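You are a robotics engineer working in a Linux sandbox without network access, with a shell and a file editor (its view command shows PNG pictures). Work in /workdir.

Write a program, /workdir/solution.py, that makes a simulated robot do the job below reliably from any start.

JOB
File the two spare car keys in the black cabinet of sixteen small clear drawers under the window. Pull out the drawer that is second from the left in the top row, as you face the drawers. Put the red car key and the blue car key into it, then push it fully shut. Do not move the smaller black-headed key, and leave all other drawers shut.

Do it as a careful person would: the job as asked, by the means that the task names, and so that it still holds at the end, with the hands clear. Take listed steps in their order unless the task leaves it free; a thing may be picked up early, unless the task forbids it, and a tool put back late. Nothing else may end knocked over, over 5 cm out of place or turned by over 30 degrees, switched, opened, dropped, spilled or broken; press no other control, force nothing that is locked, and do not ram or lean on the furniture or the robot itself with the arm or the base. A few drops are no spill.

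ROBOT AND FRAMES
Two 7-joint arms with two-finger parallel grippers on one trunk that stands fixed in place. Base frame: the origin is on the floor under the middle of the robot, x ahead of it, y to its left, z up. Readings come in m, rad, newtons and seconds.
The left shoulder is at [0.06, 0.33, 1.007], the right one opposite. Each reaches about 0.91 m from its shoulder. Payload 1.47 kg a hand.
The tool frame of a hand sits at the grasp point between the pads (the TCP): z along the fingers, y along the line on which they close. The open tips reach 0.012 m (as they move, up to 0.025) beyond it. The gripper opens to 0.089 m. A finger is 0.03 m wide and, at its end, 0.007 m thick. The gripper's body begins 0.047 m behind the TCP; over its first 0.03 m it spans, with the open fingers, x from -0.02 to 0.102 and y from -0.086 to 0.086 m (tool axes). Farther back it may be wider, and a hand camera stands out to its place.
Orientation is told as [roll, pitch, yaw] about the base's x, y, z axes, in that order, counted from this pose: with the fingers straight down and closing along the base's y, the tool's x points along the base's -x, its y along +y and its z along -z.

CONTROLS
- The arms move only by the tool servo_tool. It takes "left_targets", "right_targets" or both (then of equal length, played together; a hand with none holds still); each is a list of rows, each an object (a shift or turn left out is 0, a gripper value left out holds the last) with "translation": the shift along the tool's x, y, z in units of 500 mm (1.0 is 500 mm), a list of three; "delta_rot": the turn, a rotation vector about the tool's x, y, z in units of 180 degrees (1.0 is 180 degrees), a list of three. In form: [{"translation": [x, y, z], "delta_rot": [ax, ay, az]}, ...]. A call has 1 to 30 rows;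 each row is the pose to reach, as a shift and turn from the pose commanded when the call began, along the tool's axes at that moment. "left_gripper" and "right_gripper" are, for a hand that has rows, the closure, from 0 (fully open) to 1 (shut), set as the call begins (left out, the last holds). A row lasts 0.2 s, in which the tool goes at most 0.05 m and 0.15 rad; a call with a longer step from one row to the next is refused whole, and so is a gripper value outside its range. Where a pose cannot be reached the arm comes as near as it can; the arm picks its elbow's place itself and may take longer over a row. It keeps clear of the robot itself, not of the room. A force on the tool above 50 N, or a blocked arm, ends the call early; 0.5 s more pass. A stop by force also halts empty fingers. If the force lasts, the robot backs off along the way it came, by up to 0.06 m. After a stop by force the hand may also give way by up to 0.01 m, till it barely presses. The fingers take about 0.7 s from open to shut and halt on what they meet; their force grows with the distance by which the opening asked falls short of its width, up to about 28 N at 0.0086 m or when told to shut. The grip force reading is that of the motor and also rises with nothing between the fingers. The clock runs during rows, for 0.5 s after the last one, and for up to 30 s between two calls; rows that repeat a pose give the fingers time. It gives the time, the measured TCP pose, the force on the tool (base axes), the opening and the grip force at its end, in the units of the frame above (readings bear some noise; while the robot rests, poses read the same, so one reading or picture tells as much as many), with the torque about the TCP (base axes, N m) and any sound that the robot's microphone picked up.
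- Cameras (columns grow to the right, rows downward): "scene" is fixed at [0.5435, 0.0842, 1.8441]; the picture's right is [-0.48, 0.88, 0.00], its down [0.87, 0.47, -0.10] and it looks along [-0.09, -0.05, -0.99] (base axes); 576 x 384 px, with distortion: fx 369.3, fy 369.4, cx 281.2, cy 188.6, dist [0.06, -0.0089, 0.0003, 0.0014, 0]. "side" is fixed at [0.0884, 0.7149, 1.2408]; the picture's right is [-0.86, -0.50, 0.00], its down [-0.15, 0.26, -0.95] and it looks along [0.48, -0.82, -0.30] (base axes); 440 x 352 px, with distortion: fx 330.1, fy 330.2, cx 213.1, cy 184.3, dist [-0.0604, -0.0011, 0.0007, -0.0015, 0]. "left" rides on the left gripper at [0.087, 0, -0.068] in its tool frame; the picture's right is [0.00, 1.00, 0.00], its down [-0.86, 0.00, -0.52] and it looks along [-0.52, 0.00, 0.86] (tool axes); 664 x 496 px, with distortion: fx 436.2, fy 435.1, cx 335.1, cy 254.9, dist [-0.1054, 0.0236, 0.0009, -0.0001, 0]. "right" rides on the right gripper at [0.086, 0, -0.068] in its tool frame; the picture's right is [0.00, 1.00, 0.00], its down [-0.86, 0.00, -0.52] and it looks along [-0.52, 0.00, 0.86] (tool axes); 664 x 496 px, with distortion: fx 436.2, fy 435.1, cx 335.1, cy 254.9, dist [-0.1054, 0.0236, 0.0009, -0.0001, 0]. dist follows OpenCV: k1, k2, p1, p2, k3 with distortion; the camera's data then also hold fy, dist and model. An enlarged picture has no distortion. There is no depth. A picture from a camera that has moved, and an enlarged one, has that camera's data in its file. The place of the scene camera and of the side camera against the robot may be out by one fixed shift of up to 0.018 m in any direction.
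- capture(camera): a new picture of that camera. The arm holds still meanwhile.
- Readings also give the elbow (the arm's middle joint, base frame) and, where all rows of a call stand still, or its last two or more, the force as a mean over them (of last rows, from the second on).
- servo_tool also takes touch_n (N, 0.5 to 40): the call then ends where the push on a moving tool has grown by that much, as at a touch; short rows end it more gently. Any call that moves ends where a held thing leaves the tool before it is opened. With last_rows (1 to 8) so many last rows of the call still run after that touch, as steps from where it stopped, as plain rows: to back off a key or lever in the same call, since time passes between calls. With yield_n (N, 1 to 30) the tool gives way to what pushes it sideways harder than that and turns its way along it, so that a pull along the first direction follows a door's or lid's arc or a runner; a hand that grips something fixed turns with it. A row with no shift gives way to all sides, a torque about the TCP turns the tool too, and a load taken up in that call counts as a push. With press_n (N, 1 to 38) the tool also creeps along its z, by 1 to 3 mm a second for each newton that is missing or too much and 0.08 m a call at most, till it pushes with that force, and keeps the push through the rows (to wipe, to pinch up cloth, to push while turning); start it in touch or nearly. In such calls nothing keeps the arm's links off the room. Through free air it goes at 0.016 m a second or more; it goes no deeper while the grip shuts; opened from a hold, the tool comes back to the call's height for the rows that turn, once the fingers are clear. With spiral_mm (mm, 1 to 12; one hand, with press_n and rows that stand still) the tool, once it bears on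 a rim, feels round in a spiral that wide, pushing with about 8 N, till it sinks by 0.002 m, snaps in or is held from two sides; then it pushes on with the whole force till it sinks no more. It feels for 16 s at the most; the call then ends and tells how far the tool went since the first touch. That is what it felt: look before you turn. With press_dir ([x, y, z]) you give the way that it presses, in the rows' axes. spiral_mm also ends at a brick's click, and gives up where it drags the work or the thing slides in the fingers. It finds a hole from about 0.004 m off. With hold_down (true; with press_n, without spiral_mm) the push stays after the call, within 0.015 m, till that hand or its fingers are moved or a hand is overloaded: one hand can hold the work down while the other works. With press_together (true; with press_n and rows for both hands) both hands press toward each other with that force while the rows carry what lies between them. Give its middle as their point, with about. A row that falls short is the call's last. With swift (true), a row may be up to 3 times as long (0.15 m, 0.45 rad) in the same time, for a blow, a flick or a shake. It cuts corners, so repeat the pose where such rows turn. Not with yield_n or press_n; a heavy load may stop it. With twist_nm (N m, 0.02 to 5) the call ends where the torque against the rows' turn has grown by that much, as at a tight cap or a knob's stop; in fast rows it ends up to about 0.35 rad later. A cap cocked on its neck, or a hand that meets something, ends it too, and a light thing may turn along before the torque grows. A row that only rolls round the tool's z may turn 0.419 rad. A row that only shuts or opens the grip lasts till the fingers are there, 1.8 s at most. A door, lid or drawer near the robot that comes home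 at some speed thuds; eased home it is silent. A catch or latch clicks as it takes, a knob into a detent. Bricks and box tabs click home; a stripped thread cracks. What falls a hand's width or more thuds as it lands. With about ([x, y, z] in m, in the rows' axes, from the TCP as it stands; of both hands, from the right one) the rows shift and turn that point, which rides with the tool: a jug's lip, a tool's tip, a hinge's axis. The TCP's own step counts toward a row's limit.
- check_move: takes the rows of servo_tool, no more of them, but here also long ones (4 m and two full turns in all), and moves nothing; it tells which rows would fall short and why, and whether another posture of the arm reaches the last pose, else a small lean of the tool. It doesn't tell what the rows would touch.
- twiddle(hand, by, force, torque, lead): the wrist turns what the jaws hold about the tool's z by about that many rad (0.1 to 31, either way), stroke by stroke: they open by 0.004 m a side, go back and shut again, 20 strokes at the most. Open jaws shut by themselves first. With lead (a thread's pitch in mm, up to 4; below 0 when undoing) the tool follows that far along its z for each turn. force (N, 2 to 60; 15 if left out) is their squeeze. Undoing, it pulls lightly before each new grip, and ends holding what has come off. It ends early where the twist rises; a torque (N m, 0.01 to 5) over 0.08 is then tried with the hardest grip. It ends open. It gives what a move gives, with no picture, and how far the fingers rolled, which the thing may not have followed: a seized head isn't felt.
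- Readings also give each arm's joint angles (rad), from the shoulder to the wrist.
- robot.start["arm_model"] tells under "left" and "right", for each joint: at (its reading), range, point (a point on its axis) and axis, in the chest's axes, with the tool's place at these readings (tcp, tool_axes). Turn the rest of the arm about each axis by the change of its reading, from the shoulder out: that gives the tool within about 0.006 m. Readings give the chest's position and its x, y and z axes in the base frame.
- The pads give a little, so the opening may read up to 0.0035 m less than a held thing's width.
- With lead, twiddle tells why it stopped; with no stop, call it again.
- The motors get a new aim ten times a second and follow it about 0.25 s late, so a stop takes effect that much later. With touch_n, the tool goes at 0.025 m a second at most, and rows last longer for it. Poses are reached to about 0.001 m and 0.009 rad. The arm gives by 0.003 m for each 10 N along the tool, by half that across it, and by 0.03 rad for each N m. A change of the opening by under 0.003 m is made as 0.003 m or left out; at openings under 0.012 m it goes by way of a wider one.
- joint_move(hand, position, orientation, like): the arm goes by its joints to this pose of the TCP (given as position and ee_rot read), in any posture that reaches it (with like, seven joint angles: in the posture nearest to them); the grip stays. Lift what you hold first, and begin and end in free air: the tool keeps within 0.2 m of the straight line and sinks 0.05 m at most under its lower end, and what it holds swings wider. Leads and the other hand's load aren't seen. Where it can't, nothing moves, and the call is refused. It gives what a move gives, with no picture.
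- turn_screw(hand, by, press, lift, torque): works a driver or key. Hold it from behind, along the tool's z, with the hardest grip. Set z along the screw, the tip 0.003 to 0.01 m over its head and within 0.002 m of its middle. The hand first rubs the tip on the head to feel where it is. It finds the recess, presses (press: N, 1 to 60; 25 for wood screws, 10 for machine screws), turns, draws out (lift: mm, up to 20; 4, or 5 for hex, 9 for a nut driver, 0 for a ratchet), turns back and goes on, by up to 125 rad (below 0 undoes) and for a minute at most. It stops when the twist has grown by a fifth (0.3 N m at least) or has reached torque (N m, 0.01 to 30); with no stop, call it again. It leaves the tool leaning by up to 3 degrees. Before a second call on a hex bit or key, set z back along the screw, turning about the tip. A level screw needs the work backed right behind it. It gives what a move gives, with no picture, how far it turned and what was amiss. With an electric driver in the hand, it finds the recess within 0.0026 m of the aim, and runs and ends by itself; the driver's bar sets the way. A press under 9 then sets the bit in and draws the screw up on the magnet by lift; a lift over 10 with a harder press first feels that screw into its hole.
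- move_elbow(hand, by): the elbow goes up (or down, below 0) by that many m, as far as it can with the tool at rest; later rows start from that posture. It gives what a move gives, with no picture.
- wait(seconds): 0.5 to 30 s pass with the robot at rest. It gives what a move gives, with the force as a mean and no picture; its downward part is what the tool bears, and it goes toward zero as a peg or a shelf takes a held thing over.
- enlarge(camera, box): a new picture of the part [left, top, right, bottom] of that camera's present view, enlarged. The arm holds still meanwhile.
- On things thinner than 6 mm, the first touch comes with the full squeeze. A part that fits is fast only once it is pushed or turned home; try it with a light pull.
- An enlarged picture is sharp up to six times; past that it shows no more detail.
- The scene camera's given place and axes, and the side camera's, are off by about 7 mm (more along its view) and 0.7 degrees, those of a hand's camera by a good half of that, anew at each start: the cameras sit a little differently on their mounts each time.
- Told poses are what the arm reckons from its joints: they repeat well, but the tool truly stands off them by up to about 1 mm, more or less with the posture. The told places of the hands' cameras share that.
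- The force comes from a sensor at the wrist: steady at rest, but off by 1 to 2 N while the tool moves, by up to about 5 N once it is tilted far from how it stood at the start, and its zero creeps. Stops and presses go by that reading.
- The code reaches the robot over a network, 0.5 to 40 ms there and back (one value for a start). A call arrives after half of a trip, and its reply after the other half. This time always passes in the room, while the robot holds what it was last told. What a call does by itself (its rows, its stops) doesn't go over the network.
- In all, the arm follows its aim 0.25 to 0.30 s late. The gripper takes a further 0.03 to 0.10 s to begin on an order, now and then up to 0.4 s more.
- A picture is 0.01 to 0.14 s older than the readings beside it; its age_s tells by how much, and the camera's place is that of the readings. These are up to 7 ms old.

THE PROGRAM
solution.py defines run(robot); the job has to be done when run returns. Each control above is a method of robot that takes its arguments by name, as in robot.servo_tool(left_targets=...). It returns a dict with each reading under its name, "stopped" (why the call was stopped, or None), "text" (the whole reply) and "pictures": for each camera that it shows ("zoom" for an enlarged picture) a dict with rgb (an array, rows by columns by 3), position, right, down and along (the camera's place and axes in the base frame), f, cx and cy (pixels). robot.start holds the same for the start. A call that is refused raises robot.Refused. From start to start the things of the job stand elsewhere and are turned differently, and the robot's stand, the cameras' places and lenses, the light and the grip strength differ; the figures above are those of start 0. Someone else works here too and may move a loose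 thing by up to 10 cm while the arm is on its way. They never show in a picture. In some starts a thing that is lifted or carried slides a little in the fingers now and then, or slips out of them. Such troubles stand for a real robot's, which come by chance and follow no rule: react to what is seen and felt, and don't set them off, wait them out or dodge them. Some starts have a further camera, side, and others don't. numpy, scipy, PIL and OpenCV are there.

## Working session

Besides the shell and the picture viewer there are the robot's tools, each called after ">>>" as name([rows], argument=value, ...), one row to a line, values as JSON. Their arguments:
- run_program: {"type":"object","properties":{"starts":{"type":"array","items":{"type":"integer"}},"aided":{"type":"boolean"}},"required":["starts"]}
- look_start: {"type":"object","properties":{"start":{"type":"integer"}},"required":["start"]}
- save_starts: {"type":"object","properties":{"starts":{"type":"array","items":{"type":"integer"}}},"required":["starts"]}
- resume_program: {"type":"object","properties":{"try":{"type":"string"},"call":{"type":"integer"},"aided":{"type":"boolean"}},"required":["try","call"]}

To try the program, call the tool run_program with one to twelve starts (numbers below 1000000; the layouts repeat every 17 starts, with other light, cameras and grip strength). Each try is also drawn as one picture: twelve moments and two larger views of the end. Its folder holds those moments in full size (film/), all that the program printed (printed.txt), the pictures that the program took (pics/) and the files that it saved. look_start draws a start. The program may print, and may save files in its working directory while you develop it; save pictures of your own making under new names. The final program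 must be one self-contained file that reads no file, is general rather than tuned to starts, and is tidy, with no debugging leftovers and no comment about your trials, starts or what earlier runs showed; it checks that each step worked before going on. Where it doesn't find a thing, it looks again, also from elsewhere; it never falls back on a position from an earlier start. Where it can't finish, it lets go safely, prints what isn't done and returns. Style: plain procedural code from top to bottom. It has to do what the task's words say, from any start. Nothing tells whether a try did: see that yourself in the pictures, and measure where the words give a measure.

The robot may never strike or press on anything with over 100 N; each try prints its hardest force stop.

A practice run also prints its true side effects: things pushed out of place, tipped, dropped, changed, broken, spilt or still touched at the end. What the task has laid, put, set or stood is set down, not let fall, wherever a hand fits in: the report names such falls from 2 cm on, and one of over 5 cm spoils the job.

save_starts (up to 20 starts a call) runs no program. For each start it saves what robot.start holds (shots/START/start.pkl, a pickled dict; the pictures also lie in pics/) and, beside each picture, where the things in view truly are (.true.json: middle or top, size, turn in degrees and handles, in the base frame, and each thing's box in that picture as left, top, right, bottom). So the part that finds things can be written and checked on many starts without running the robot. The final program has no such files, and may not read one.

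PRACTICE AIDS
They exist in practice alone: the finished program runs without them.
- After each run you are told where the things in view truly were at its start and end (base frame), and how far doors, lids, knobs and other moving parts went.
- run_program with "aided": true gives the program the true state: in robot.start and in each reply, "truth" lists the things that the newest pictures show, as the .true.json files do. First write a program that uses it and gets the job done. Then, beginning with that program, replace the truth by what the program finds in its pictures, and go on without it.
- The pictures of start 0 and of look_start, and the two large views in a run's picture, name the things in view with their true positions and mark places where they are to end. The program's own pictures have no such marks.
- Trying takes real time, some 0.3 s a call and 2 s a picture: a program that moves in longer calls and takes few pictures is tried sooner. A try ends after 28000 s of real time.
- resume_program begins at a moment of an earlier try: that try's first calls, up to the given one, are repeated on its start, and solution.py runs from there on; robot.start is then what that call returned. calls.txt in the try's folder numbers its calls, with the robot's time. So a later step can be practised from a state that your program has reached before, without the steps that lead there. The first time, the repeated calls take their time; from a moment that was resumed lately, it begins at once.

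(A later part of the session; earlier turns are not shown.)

View /workdir/pics/all_right_0.png

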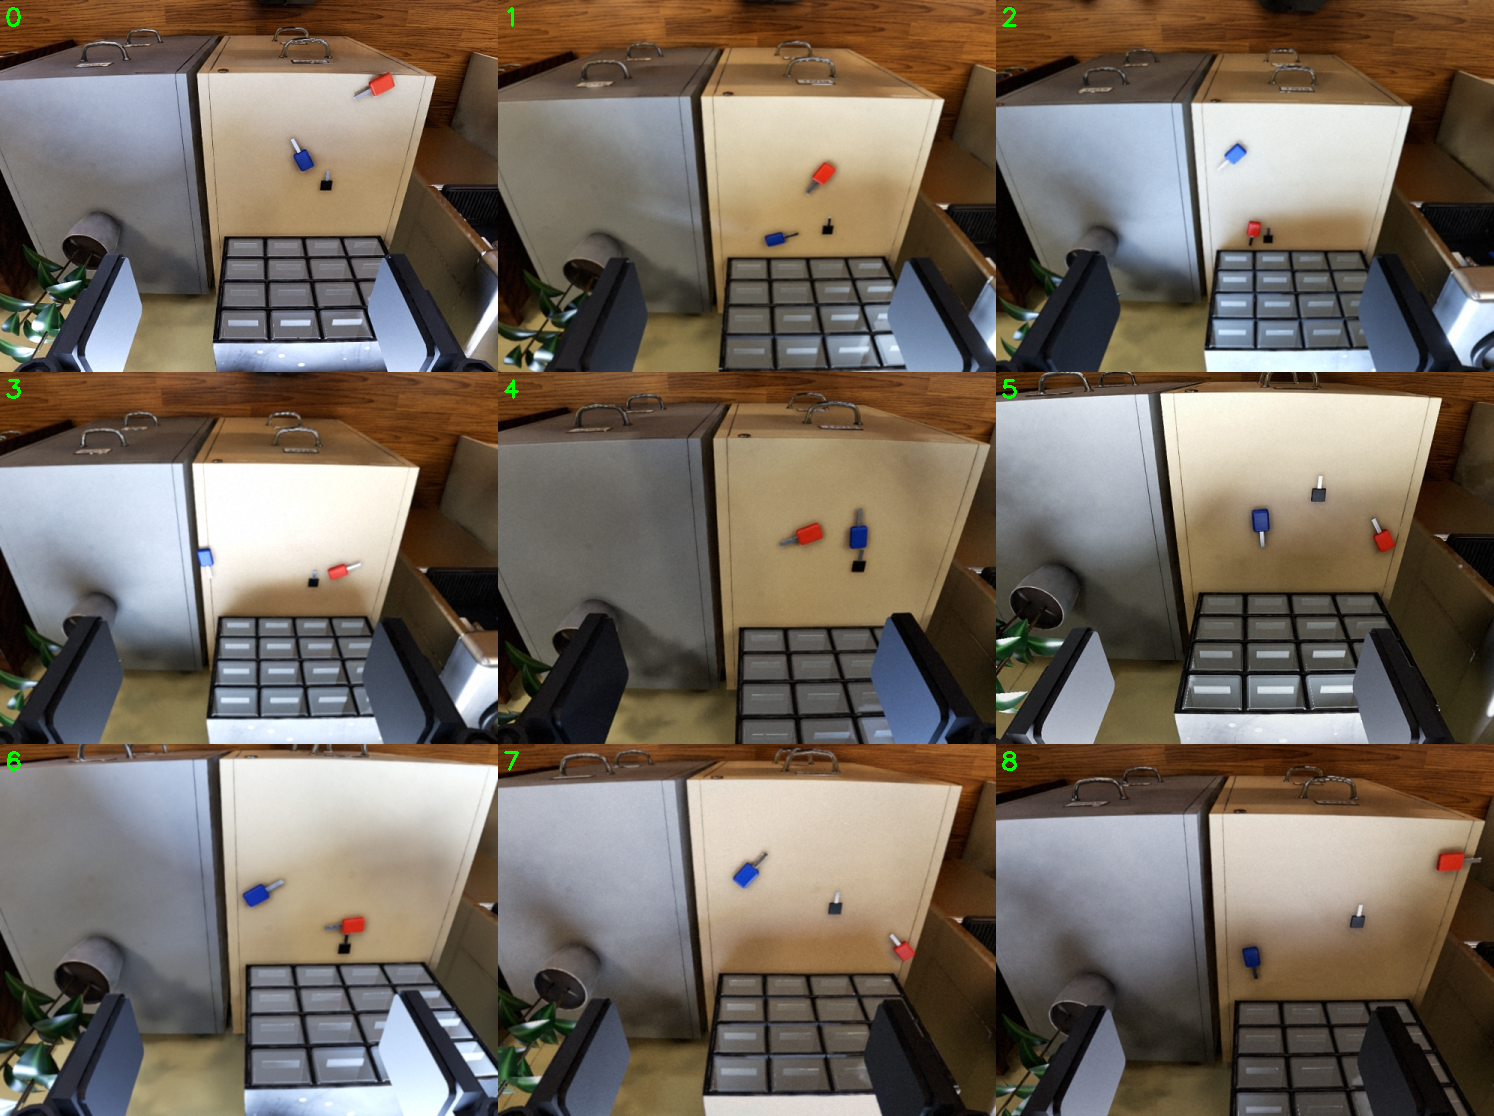

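View /workdir/pics/all_right_1.png

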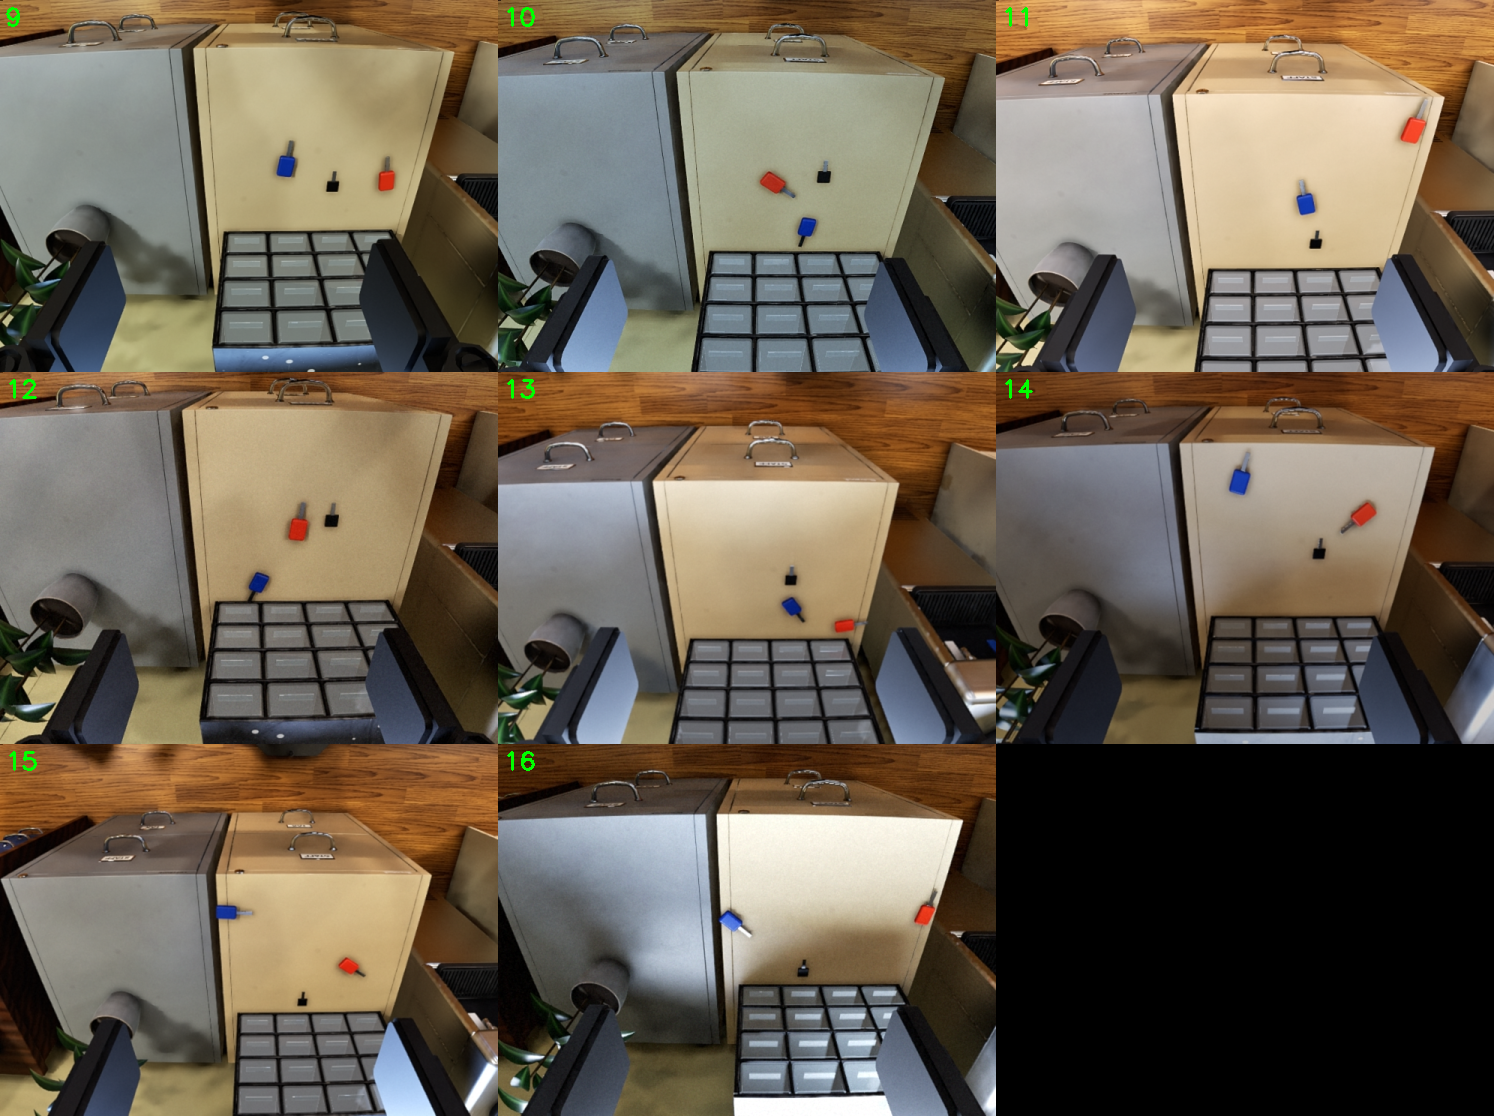

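View /workdir/pics/all_scene_0.png

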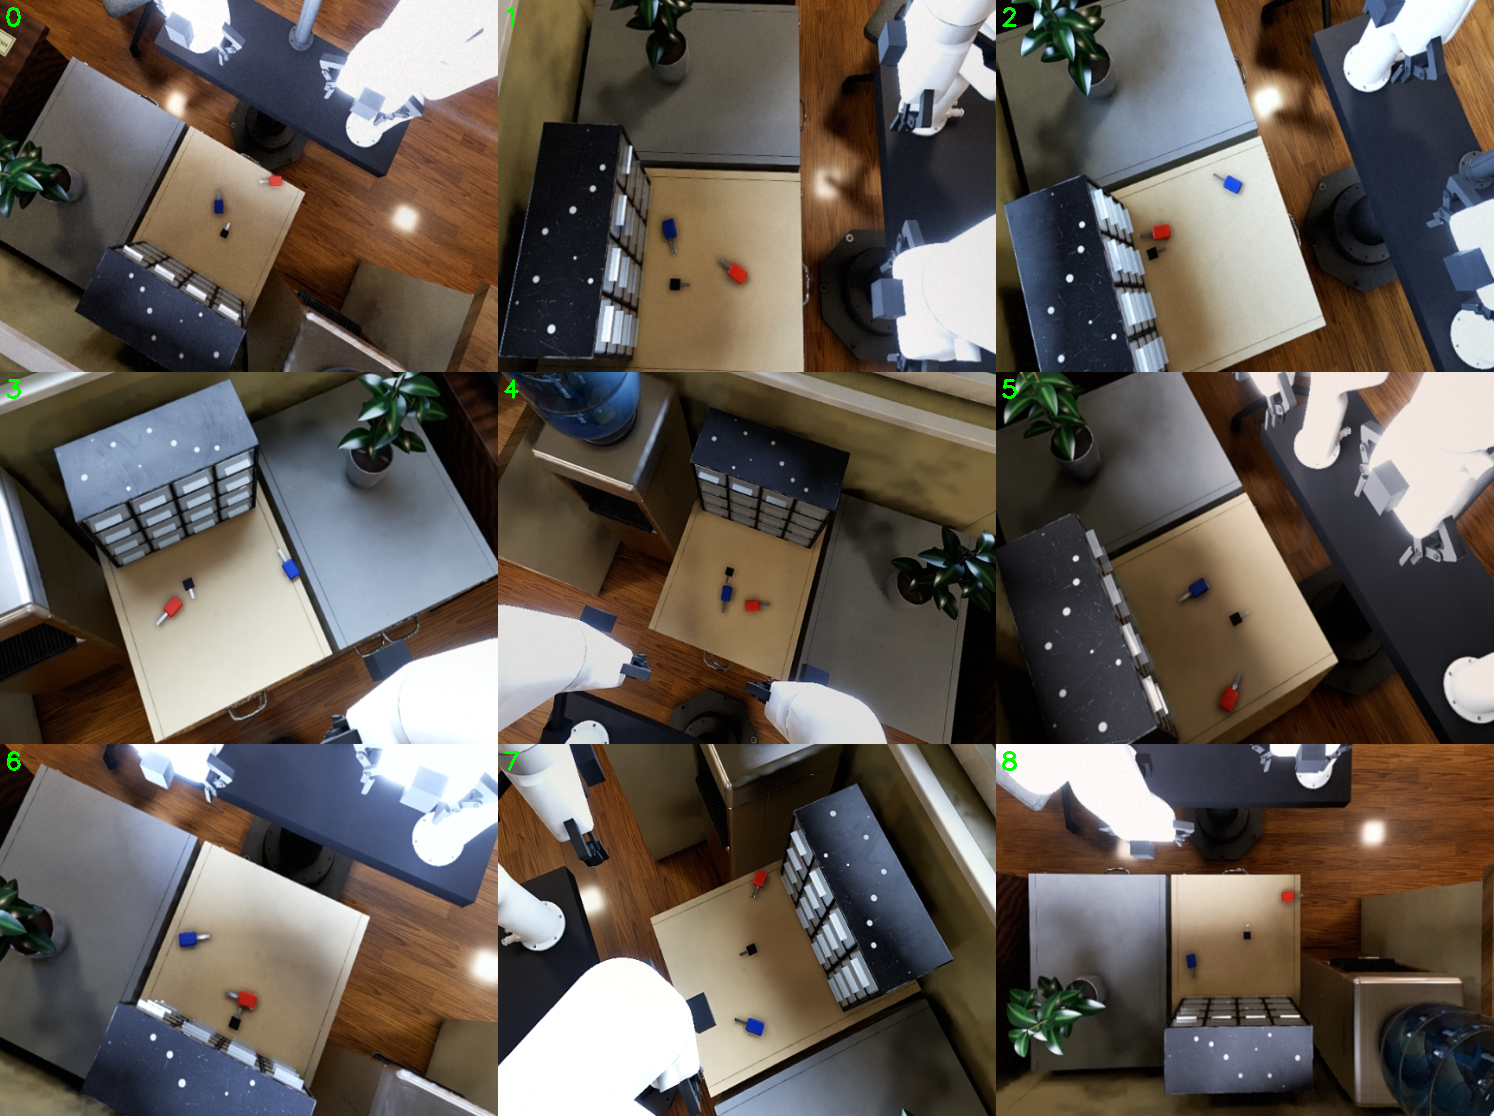

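```bash
mkdir -p /workdir/dev; cd /workdir/dev; cat > base.py <<'E'
import numpy as np, cv2, pickle
from scipy.spatial.transform import Rotation as Rot
R0 = np.diag([-1.0, 1.0, -1.0])
def pose(r, hand):
    return np.array(r[hand+'_position']), Rot.from_euler('xyz', r[hand+'_ee_rot']).as_matrix() @ R0
def ori(heading, tilt):
    # camera on the far side; fingers lean toward heading by tilt (deg)
    return Rot.from_euler('z', heading, degrees=True).as_matrix() @ Rot.from_euler('y', -tilt, degrees=True).as_matrix() @ np.diag([1.0, -1.0, -1.0])
def rpy(R):
    return Rot.from_matrix(R @ R0).as_euler('xyz').tolist()
class S: last=None
def rows_to(p0,Ra,p1,Rb,step=0.045,turn=0.14):
    d=Ra.T@(np.array(p1)-p0); rv=Rot.from_matrix(Ra.T@Rb).as_rotvec()
    n=max(1,int(np.ceil(max(np.linalg.norm(d)/step,np.linalg.norm(rv)/turn))))
    return [{'translation':(d*k/n/0.5).tolist(),'delta_rot':(rv*k/n/np.pi).tolist()} for k in range(1,n+1)]
def go(robot,hand,p,R=None,grip=None,step=0.045,hold=0,**kw):
    while True:
        p0,Ra=pose(S.last,hand)
        rows=rows_to(p0,Ra,p,Ra if R is None else R,step)
        rows+= [rows[-1]]*hold
        a={hand+'_targets':rows[:30]}
        if grip is not None: a[hand+'_gripper']=grip
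        S.last=r=robot.servo_tool(**a,**kw)
        print(hand,'go',np.round(p,3),'->',r[hand+'_position'],r[hand+'_ee_rot'],'F',r[hand+'_ft_force'],'w',r[hand+'_grip_width'],r[hand+'_finger_force'],'q',r[hand+'_joint angles'],'el',r[hand+'_elbow'],r['stopped'],list(r.get('pictures',{})))
        if len(rows)<=30 or r['stopped']: return r
def jgo(robot,hand,p,R,like=None):
    kw={} if like is None else {'like':list(like)}
    S.last=r=robot.joint_move(hand=hand,position=list(map(float,p)),orientation=rpy(R),**kw)
    print(hand,'jgo',r[hand+'_position'],r[hand+'_ee_rot'],'q',r[hand+'_joint angles'],'el',r[hand+'_elbow'],r['stopped'],r['t'])
    return r
E
cat > e1.py <<'E'
def run(robot):
    S.last=robot.start
    print(robot.start.get('truth'))
    r=jgo(robot,'right',[0.45,-0.1,1.15],ori(0,30),like=[0.6,-0.2,0,1.3,0,1.5,0.7])
    print(r['text'])
    r=robot.capture(camera='right'); print(r['text'])
    r=go(robot,'right',[0.52,0.0,1.0],ori(0,80))
    print(r['text'])
    robot.capture(camera='right')
    robot.capture(camera='scene')
    r=go(robot,'right',[0.66,0.059,0.97],ori(0,70))
    robot.capture(camera='right')
    robot.capture(camera='side')
    robot.capture(camera='left')
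    r=go(robot,'right',[0.67,-0.0,0.95],ori(45,90))
    robot.capture(camera='right')
    r=go(robot,'right',[0.55,-0.05,0.95],ori(0,0))
    robot.capture(camera='right')
    r=robot.check_move(right_targets=[{'translation':[1.0,0,0]}]); print(r)
    r=jgo(robot,'left',[0.55,0.25,1.0],ori(-90,100))
    robot.capture(camera='left')
    go(robot,'right',[0.55,-0.05,0.95],ori(90,0),grip=0.45)
    robot.capture(camera='left')
    go(robot,'right',[0.55,-0.05,0.95],ori(0,0),grip=0.64)
    robot.capture(camera='left')
    go(robot,'right',[0.55,-0.05,0.95],ori(90,0))
    robot.capture(camera='left')
E
cat base.py e1.py > ../solution.py
```

```text
(no output)
```

>>> run_program(starts=[0], aided=true)

```text
start 0: the program ran to its end; ended at 28 s after 22 calls; force stops 0; side effects: none; picture: runs/002_start0/film.png
truly, at the start (base frame, m): top second sundries cabinet drawer middle [0.81, 0.059, 0.958], slid to 0.0 (shut 0.0, open 0.125); car key middle [0.362, 0.118, 0.716], turned -60.0 degrees; top second sundries cabinet drawer inside top [0.811, 0.059, 0.941], turned -90.0 degrees; car key middle [0.504, -0.016, 0.716], turned -151.0 degrees
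truly, at the end (base frame, m): top second sundries cabinet drawer middle [0.81, 0.059, 0.958], slid to 0.0 (shut 0.0, open 0.125); car key middle [0.362, 0.118, 0.716], turned -60.0 degrees; car key middle [0.504, -0.016, 0.716], turned -151.0 degrees; cupboard key middle [0.573, 0.05, 0.712], turned -180.0 degrees; top third sundries cabinet drawer middle [0.81, -0.038, 0.958], slid to 0.0 (shut 0.0, open 0.125); second third sundries cabinet drawer middle [0.81, -0.038, 0.885], slid to 0.0 (shut 0.0, open 0.125); top right sundries cabinet drawer middle [0.81, -0.135, 0.958], slid to 0.0 (shut 0.0, open 0.125); top left sundries cabinet drawer middle [0.81, 0.156, 0.958], slid to 0.0 (shut 0.0, open 0.125); second right sundries cabinet drawer middle [0.81, -0.135, 0.885], slid to 0.0 (shut 0.0, open 0.125); second second sundries cabinet drawer middle [0.81, 0.059, 0.885], slid to 0.0 (shut 0.0, open 0.125); third third sundries cabinet drawer middle [0.81, -0.038, 0.812], slid to 0.0 (shut 0.0, open 0.125); second left sundries cabinet drawer middle [0.81, 0.156, 0.885], slid to 0.0 (shut 0.0, open 0.125); third right sundries cabinet drawer middle [0.81, -0.135, 0.812], slid to 0.0 (shut 0.0, open 0.125); water cooler cool paddle middle [0.7, 0.435, 0.801], turned to -0.0 degrees (shut 0.0, open 22.0); third second sundries cabinet drawer middle [0.81, 0.059, 0.812], slid to 0.0 (shut 0.0, open 0.125); third left sundries cabinet drawer middle [0.81, 0.156, 0.812], slid to 0.0 (shut 0.0, open 0.125)
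truly, parts that move: top second sundries cabinet drawer slides from 0 (shut) to 125 (open) mm: 0 at the start, 0 to 0 on the way, 0 at the end; top right sundries cabinet drawer slides from 0 (shut) to 125 (open) mm: 0 at the start, 0 to 0 on the way, 0 at the end; top third sundries cabinet drawer slides from 0 (shut) to 125 (open) mm: 0 at the start, 0 to 0 on the way, 0 at the end; second right sundries cabinet drawer slides from 0 (shut) to 125 (open) mm: 0 at the start, 0 to 0 on the way, 0 at the end; second third sundries cabinet drawer slides from 0 (shut) to 125 (open) mm: 0 at the start, 0 to 0 on the way, 0 at the end; second second sundries cabinet drawer slides from 0 (shut) to 125 (open) mm: 0 at the start, 0 to 0 on the way, 0 at the end; top left sundries cabinet drawer slides from 0 (shut) to 125 (open) mm: 0 at the start, 0 to 0 on the way, 0 at the end; third third sundries cabinet drawer slides from 0 (shut) to 125 (open) mm: 0 at the start, 0 to 0 on the way, 0 at the end
handles': [[0.727, -0.135, 0.973]], 'moves': 'slides', 'axis': [-1.0, 0.0, 0.0], 'now': 0.0, 'shut_open': [0.0, 0.125]}, {'name': 'second right sundries cabinet drawer', 'centre': [0.81, -0.135, 0.885], 'handles': [[0.727, -0.135, 0.9]], 'moves': 'slides', 'axis': [-1.0, 0.0, 0.0], 'now': 0.0, 'shut_open': [0.0, 0.125]}, {'name': 'second second sundries cabinet drawer', 'centre': [0.81, 0.059, 0.885], 'handles': [[0.727, 0.059, 0.9]], 'moves': 'slides', 'axis': [-1.0, 0.0, 0.0], 'now': 0.0, 'shut_open': [0.0, 0.125]}, {'name': 'third third sundries cabinet drawer', 'centre': [0.81, -0.038, 0.812], 'handles': [[0.727, -0.038, 0.827]], 'moves': 'slides', 'axis': [-1.0, 0.0, 0.0], 'now': 0.0, 'shut_open': [0.0, 0.125]}, {'name': 'third right sundries cabinet drawer', 'centre': [0.81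, -0.135, 0.812], 'handles': [[0.727, -0.135, 0.827]], 'moves': 'slides', 'axis': [-1.0, 0.0, 0.0], 'now': 0.0, 'shut_open': [0.0, 0.125]}, {'name': 'third second sundries cabinet drawer', 'centre': [0.81, 0.059, 0.812], 'handles': [[0.727, 0.059, 0.827]], 'moves': 'slides', 'axis': [-1.0, 0.0, 0.0], 'now': 0.0, 'shut_open': [0.0, 0.125]}, {'name': 'top left sundries cabinet drawer', 'centre': [0.81, 0.156, 0.958], 'handles': [[0.727, 0.156, 0.973]], 'moves': 'slides', 'axis': [-1.0, 0.0, 0.0], 'now': 0.0, 'shut_open': [0.0, 0.125]}, {'name': 'bottom third sundries cabinet drawer', 'centre': [0.81, -0.038, 0.739], 'handles': [[0.727, -0.038, 0.754]], 'moves': 'slides', 'axis': [-1.0, 0.0, 0.0], 'now': 0.0, 'shut_open': [0.0, 0.125]}, {'name': 'second left sundries cabinet drawer', 'centre': [0.81, 0.156, 0.885], 'handles': [[0.727, 0.156, 0.9]], 'moves': 'slides', 'axis': [-1.0, 0.0, 0.0], 'now': 0.0, 'shut_open': [0.0, 0.125]}], 'pictures': {}}
left jgo [0.5499, 0.2506, 0.9998] [3.126, 1.394, -1.588] q [-0.504, 0.553, 0.154, 1.908, 1.342, 1.881, -2.44] el [0.237, 0.419, 1.2291] None 19.2
right go [ 0.55 -0.05  0.95] -> [0.5497, -0.0504, 0.9493] [0.002, -0.002, -1.574] F [0.0, 0.1, 0.1] w 0.0488 0.1 q [-0.223, 0.482, 0.915, 1.656, -0.407, 1.206, -0.784] el [0.2289, -0.3259, 1.2521] None []
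right go [ 0.55 -0.05  0.95] -> [0.5505, -0.05, 0.9499] [-0.002, -0.005, -3.136] F [0.0, 0.2, 0.0] w 0.032 0.0 q [-0.023, 0.401, 0.646, 1.653, -0.253, 1.176, 0.679] el [0.214, -0.302, 1.2601] None []
right go [ 0.55 -0.05  0.95] -> [0.5501, -0.0496, 0.9499] [0.002, 0.0, -1.573] F [0.3, 0.3, -0.1] w 0.032 0.0 q [-0.22, 0.483, 0.913, 1.651, -0.405, 1.208, -0.787] el [0.2299, -0.325, 1.252] None []
```

```bash
cd /workdir/runs/002_start0; ls . pics; cat calls.txt | cut -c1-150; cut -c1-330 printed.txt | head -70
```

```text
.:
calls.txt
film
film.png
pics
printed.txt
solution.py

pics:
000_left.json
000_left.png
000_right.json
000_right.png
000_scene.json
000_scene.png
000_side.json
000_side.png
002_right.json
002_right.png
005_right.json
005_right.png
006_scene.json
006_scene.png
008_right.json
008_right.png
009_side.json
009_side.png
010_left.json
010_left.png
013_right.json
013_right.png
015_right.json
015_right.png
019_left.json
019_left.png
021_left.json
021_left.png
024_left.json
024_left.png
026_left.json
026_left.png
1 4.6 s joint_move
2 4.6 s capture
3 6.6 s servo_tool
4 6.6 s capture
5 6.6 s capture
6 8.2 s servo_tool
7 8.2 s capture
8 8.2 s capture
9 8.2 s capture
10 12.1 s servo_tool
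11 12.1 s capture
12 16.6 s servo_tool
13 16.6 s capture
14 16.6 s check_move
15 19.2 s joint_move
16 19.2 s capture
17 22.2 s servo_tool
18 22.2 s capture
19 25.2 s servo_tool
20 25.2 s capture
21 28.2 s servo_tool
22 28.2 s capture
[{'name': 'top second sundries cabinet drawer', 'centre': [0.81, 0.059, 0.958], 'handles': [[0.727, 0.059, 0.973]], 'moves': 'slides', 'axis': [-1.0, 0.0, 0.0], 'now': 0.0, 'shut_open': [0.0, 0.125]}, {'name': 'car key', 'centre': [0.362, 0.118, 0.716], 'size': [0.08, 0.032, 0.013], 'yaw': -60.0, 'tilt': 0, 'foot_top_z': [0.71, 
right jgo [0.4501, -0.1003, 1.1502] [0.005, 0.52, -3.138] q [1.199, -0.442, -0.4, 2.059, -0.586, 1.168, 0.948] el [0.049, -0.413, 1.2932] None 4.6
t: 4.6
left_position: [0.2659, 0.1785, 1.2977]
left_ee_rot: [0.0, 0.0, 0.002]
left_ft_force: [-0.1, 0.0, -0.2]
left_torque: [0.0, -0.02, 0.01]
left_grip_width: 0.0888
left_finger_force: 0.1
left_joint angles: [0.944, -0.422, -0.168, 1.421, -0.082, 2.136, -2.393]
left_elbow: [0.0241, 0.394, 1.295]
right_position: [0.4501, -0.1003, 1.1502]
right_ee_rot: [0.005, 0.52, -3.138]
right_ft_force: [-0.1, -0.4, 0.0]
right_torque: [0.08, -0.03, 0.02]
right_grip_width: 0.0888
right_finger_force: 0.1
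right_joint angles: [1.199, -0.442, -0.4, 2.059, -0.586, 1.168, 0.948]
right_elbow: [0.049, -0.413, 1.2932]
chest position: [0.0, -0.0001, 1.0069]
chest axes: [[1.0, 0.0, 0.0], [0.0, 1.0, 0.0], [0.0, 0.0, 1.0]]
taken
right go [0.52 0.   1.  ] -> [0.5205, 0.0006, 1.0012] [-0.023, 1.396, 3.119] F [-1.5, -0.9, 0.1] w 0.0888 0.0 q [0.99, 0.061, -0.099, 2.321, -1.974, 0.981, 2.449] el [0.1031, -0.274, 1.2961] None []
t: 6.6
left_position: [0.2659, 0.1784, 1.2977]
left_ee_rot: [0.0, 0.0, 0.002]
left_ft_force: [-0.3, 0.0, 0.0]
left_torque: [0.01, -0.05, 0.0]
left_grip_width: 0.0888
left_finger_force: 0.1
left_joint angles: [0.944, -0.422, -0.168, 1.421, -0.082, 2.136, -2.393]
left_elbow: [0.0241, 0.394, 1.295]
right_position: [0.5205, 0.0006, 1.0012]
right_ee_rot: [-0.023, 1.396, 3.119]
right_ft_force: [-1.5, -0.9, 0.1]
right_torque: [0.08, -0.07, 0.09]
right_grip_width: 0.0888
right_finger_force: 0.0
right_joint angles: [0.99, 0.061, -0.099, 2.321, -1.974, 0.981, 2.449]
right_elbow: [0.1031, -0.274, 1.2961]
right joints allow a turn about the tool's z of: [0.524, -5.411]
chest position: [0.0, -0.0001, 1.0069]
chest axes: [[1.0, 0.0, 0.0], [0.0, 1.0, 0.0], [0.0, 0.0, 1.0]]
right go [0.66  0.059 0.97 ] -> [0.6593, 0.0595, 0.9698] [-0.007, 1.227, 3.131] F [-0.7, -0.8, -0.5] w 0.0888 0.0 q [0.857, 0.497, -0.183, 1.728, -1.785, 0.627, 2.208] el [0.1881, -0.196, 1.24] None []
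right go [ 0.67 -0.    0.95] -> [0.6711, 0.001, 0.9501] [1.508, 1.566, -0.846] F [-1.7, -0.8, -0.6] w 0.0888 0.0 q [1.101, 1.473, -1.299, 1.759, -0.007, -1.431, 1.278] el [0.2382, -0.0921, 1.0223] None []
right go [ 0.55 -0.05  0.95] -> [0.5494, -0.0507, 0.951] [-0.005, -0.004, -3.14] F [-0.3, 0.4, 0.1] w 0.0888 0.0 q [-0.061, 0.403, 0.691, 1.662, -0.269, 1.175, 0.693] el [0.2141, -0.3061, 1.2611] None []
{'stopped': None, 'text': 'right hand would fall short: row 1 (row 1: the arm is stretched; short by 0.351 m and 0.0 rad; no clear posture reaches the last pose from here)', 'right hand would fall short': 'row 1 (row 1: the arm is stretched; short by 0.351 m and 0.0 rad; no clear posture reaches the last pose from here)', 'truth
left jgo [0.5499, 0.2506, 0.9998] [3.126, 1.394, -1.588] q [-0.504, 0.553, 0.154, 1.908, 1.342, 1.881, -2.44] el [0.237, 0.419, 1.2291] None 19.2
right go [ 0.55 -0.05  0.95] -> [0.5497, -0.0504, 0.9493] [0.002, -0.002, -1.574] F [0.0, 0.1, 0.1] w 0.0488 0.1 q [-0.223, 0.482, 0.915, 1.656, -0.407, 1.206, -0.784] el [0.2289, -0.3259, 1.2521] None []
right go [ 0.55 -0.05  0.95] -> [0.5505, -0.05, 0.9499] [-0.002, -0.005, -3.136] F [0.0, 0.2, 0.0] w 0.032 0.0 q [-0.023, 0.401, 0.646, 1.653, -0.253, 1.176, 0.679] el [0.214, -0.302, 1.2601] None []
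right go [ 0.55 -0.05  0.95] -> [0.5501, -0.0496, 0.9499] [0.002, 0.0, -1.573] F [0.3, 0.3, -0.1] w 0.032 0.0 q [-0.22, 0.483, 0.913, 1.651, -0.405, 1.208, -0.787] el [0.2299, -0.325, 1.252] None []
```

```bash
cd /workdir; cat > dev/mont.py <<'E'
import sys, cv2, numpy as np
out=sys.argv[1]; cols=int(sys.argv[2]); w=int(sys.argv[3]); fs=sys.argv[4:]
h=w*496//664
ims=[]
for f in fs:
    im=cv2.resize(cv2.imread(f),(w,h),interpolation=cv2.INTER_AREA)
    cv2.putText(im,f.split('/')[-1][:-4],(4,14),0,0.5,(0,255,0),1); ims.append(im)
while len(ims)%cols: ims.append(np.zeros_like(ims[0]))
cv2.imwrite(out,np.vstack([np.hstack(ims[i:i+cols]) for i in range(0,len(ims),cols)]))
E
P=runs/002_start0/pics; python3 dev/mont.py pics/m.png 2 664 $P/002_right.png $P/005_right.png $P/008_right.png $P/013_right.png;  python3 dev/mont.py pics/m2.png 2 664 $P/019_left.png $P/021_left.png $P/024_left.png $P/026_left.png
```

```text
(no output)
```

View /workdir/pics/m.png

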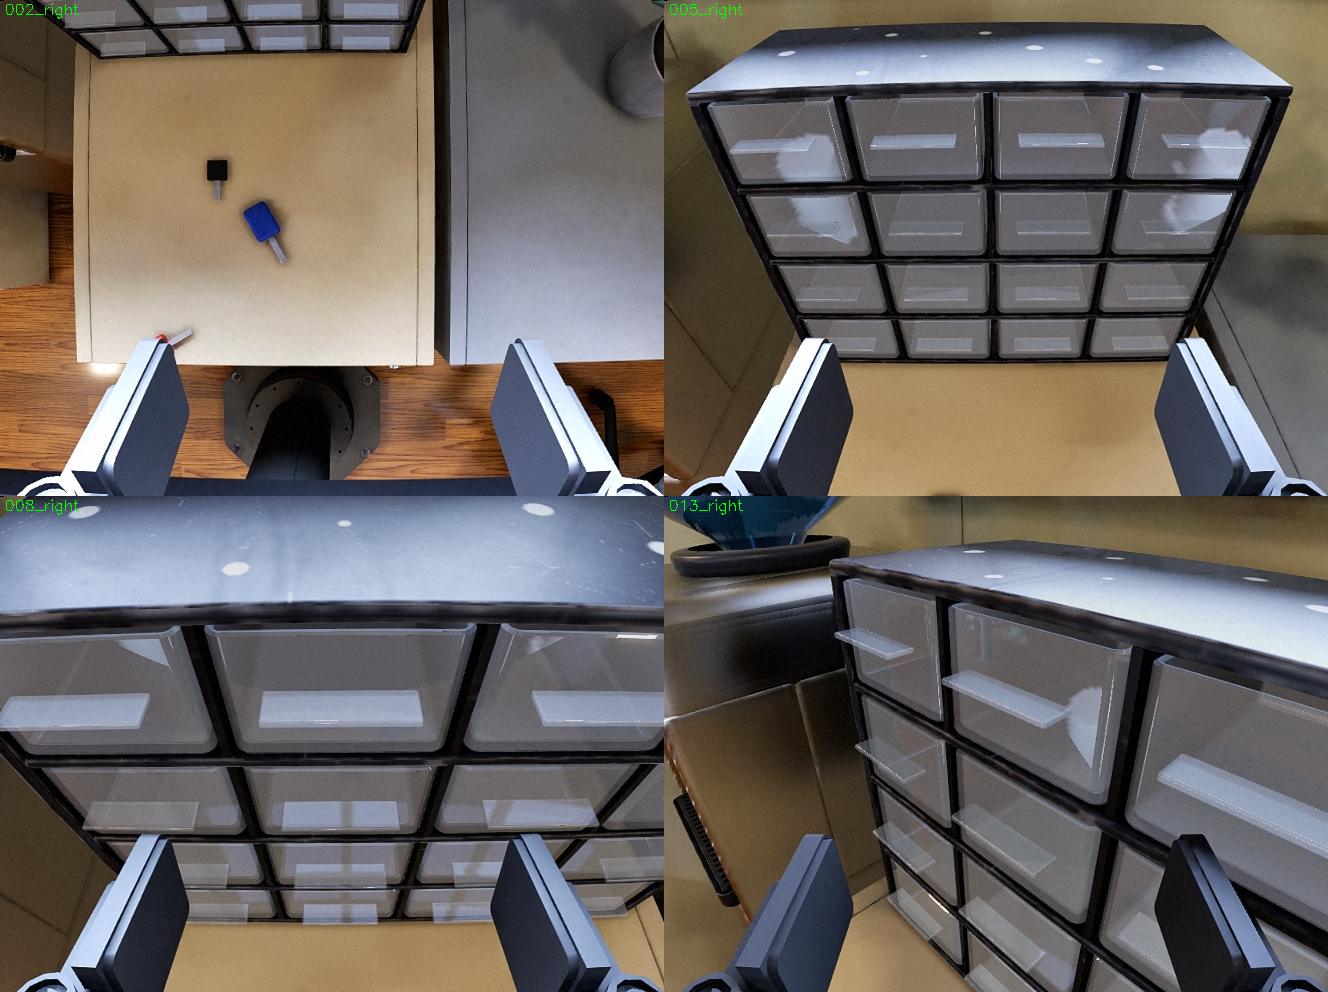

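View /workdir/pics/m2.png

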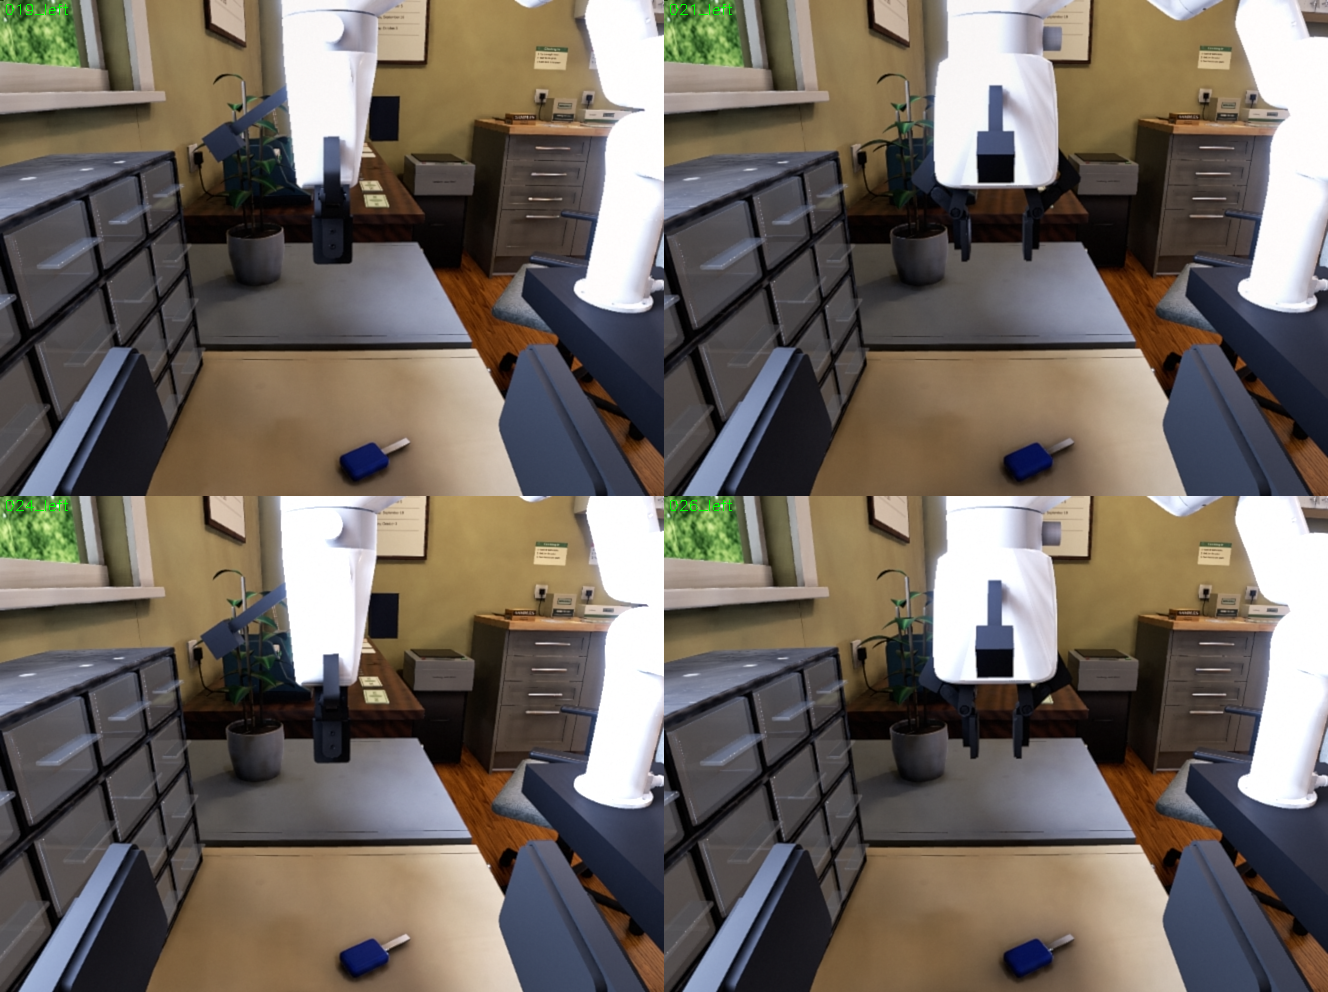

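```bash
cd /workdir; cat > dev/cam.py <<'E'
import json, numpy as np, cv2
def load(path):
    d=json.load(open(path+'.json')); d={k:(np.array(v) if isinstance(v,list) else v) for k,v in d.items()}
    d['rgb']=cv2.imread(path+'.png')[:,:,::-1].copy(); return d
def project(pic,P):
    q=(np.asarray(P,float)-pic['position'])@np.array([pic['right'],pic['down'],pic['along']]).T
    x=q[...,0]/q[...,2]; y=q[...,1]/q[...,2]
    k1,k2,p1,p2,k3=pic.get('dist',np.zeros(5)); r2=x*x+y*y; s=1+r2*(k1+r2*(k2+r2*k3))
    u=x*s+2*p1*x*y+p2*(r2+2*x*x); v=y*s+p1*(r2+2*y*y)+2*p2*x*y
    return np.stack([pic['cx']+pic['f']*u,pic['cy']+pic.get('fy',pic['f'])*v],-1)
def ortho(pic,o,ex,ey,nx,ny,res,grid=None):
    i,j=np.meshgrid(np.arange(nx),np.arange(ny))
    P=np.array(o)+i[...,None]*res*np.array(ex)+j[...,None]*res*np.array(ey)
    uv=project(pic,P).astype(np.float32)
    im=cv2.remap(pic['rgb'][:,:,::-1].copy(),uv[...,0],uv[...,1],cv2.INTER_CUBIC)
    if grid:
        g=int(round(grid/res)); ov=im.copy(); ov[::g]=(0,255,0); ov[:,::g]=(0,255,0); im=cv2.addWeighted(im,0.75,ov,0.25,0)
    return im
E
cd dev; python3 -c "
from cam import *
P='../runs/002_start0/pics/'
a=ortho(load(P+'005_right'),[0.735,0.23,1.03],[0,-1,0],[0,0,-1],880,680,0.0005,0.01)
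b=ortho(load(P+'026_left'),[0.65,-0.05,1.14],[-1,0,0],[0,0,-1],600,680,0.000333,0.01)
cv2.imwrite('../pics/m.png',np.hstack([a,b]))
"
```

```text
(no output)
```

View /workdir/pics/m.png

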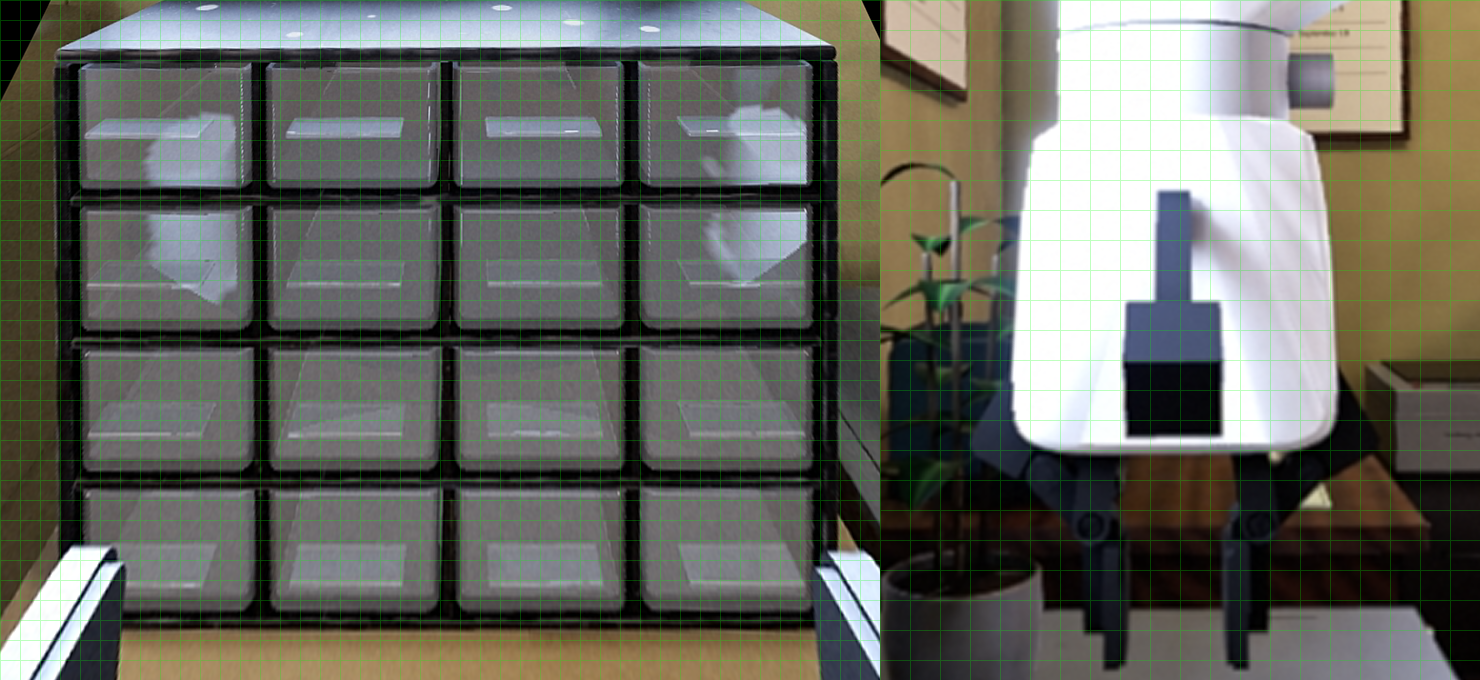

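```bash
cd /workdir/dev; python3 -c "
from cam import *
P='../runs/002_start0/pics/'
a=ortho(load(P+'000_left'),[1.0,0.6,0.71],[0,-1,0],[-1,0,0],600,400,0.002,0.05)
b=ortho(load(P+'000_right'),[1.0,0.5,0.71],[0,-1,0],[-1,0,0],600,400,0.002,0.05)
c=ortho(load(P+'002_right'),[0.62,0.08,0.72],[0,-1,0],[-1,0,0],600,640,0.00025,0.01)
d=cv2.resize(cv2.imread(P+'009_side.png'),(800,640))
top=np.hstack([a,b,np.zeros((400,200,3),np.uint8)])
cv2.imwrite('../pics/m.png',np.vstack([top,np.hstack([c,d])]))
"; cat ../runs/002_start0/pics/009_side.json; ls ../runs/002_start0/film
```

```text
{"position": [0.0884, 0.7149, 1.2408], "right": [-0.8642, -0.5032, 0.0], "down": [-0.1514, 0.26, -0.9537], "along": [0.4799, -0.8241, -0.3009], "f": 330.1, "cx": 213.1, "cy": 184.3, "fy": 330.2, "dist": [-0.0604, -0.0011, 0.0007, -0.0015, 0], "model": "radial", "age_s": 0.097}00_0s.png
01_7s.png
02_7s.png
03_7s.png
04_7s.png
05_12s.png
06_12s.png
07_19s.png
08_19s.png
09_25s.png
10_25s.png
11_28s.png
```

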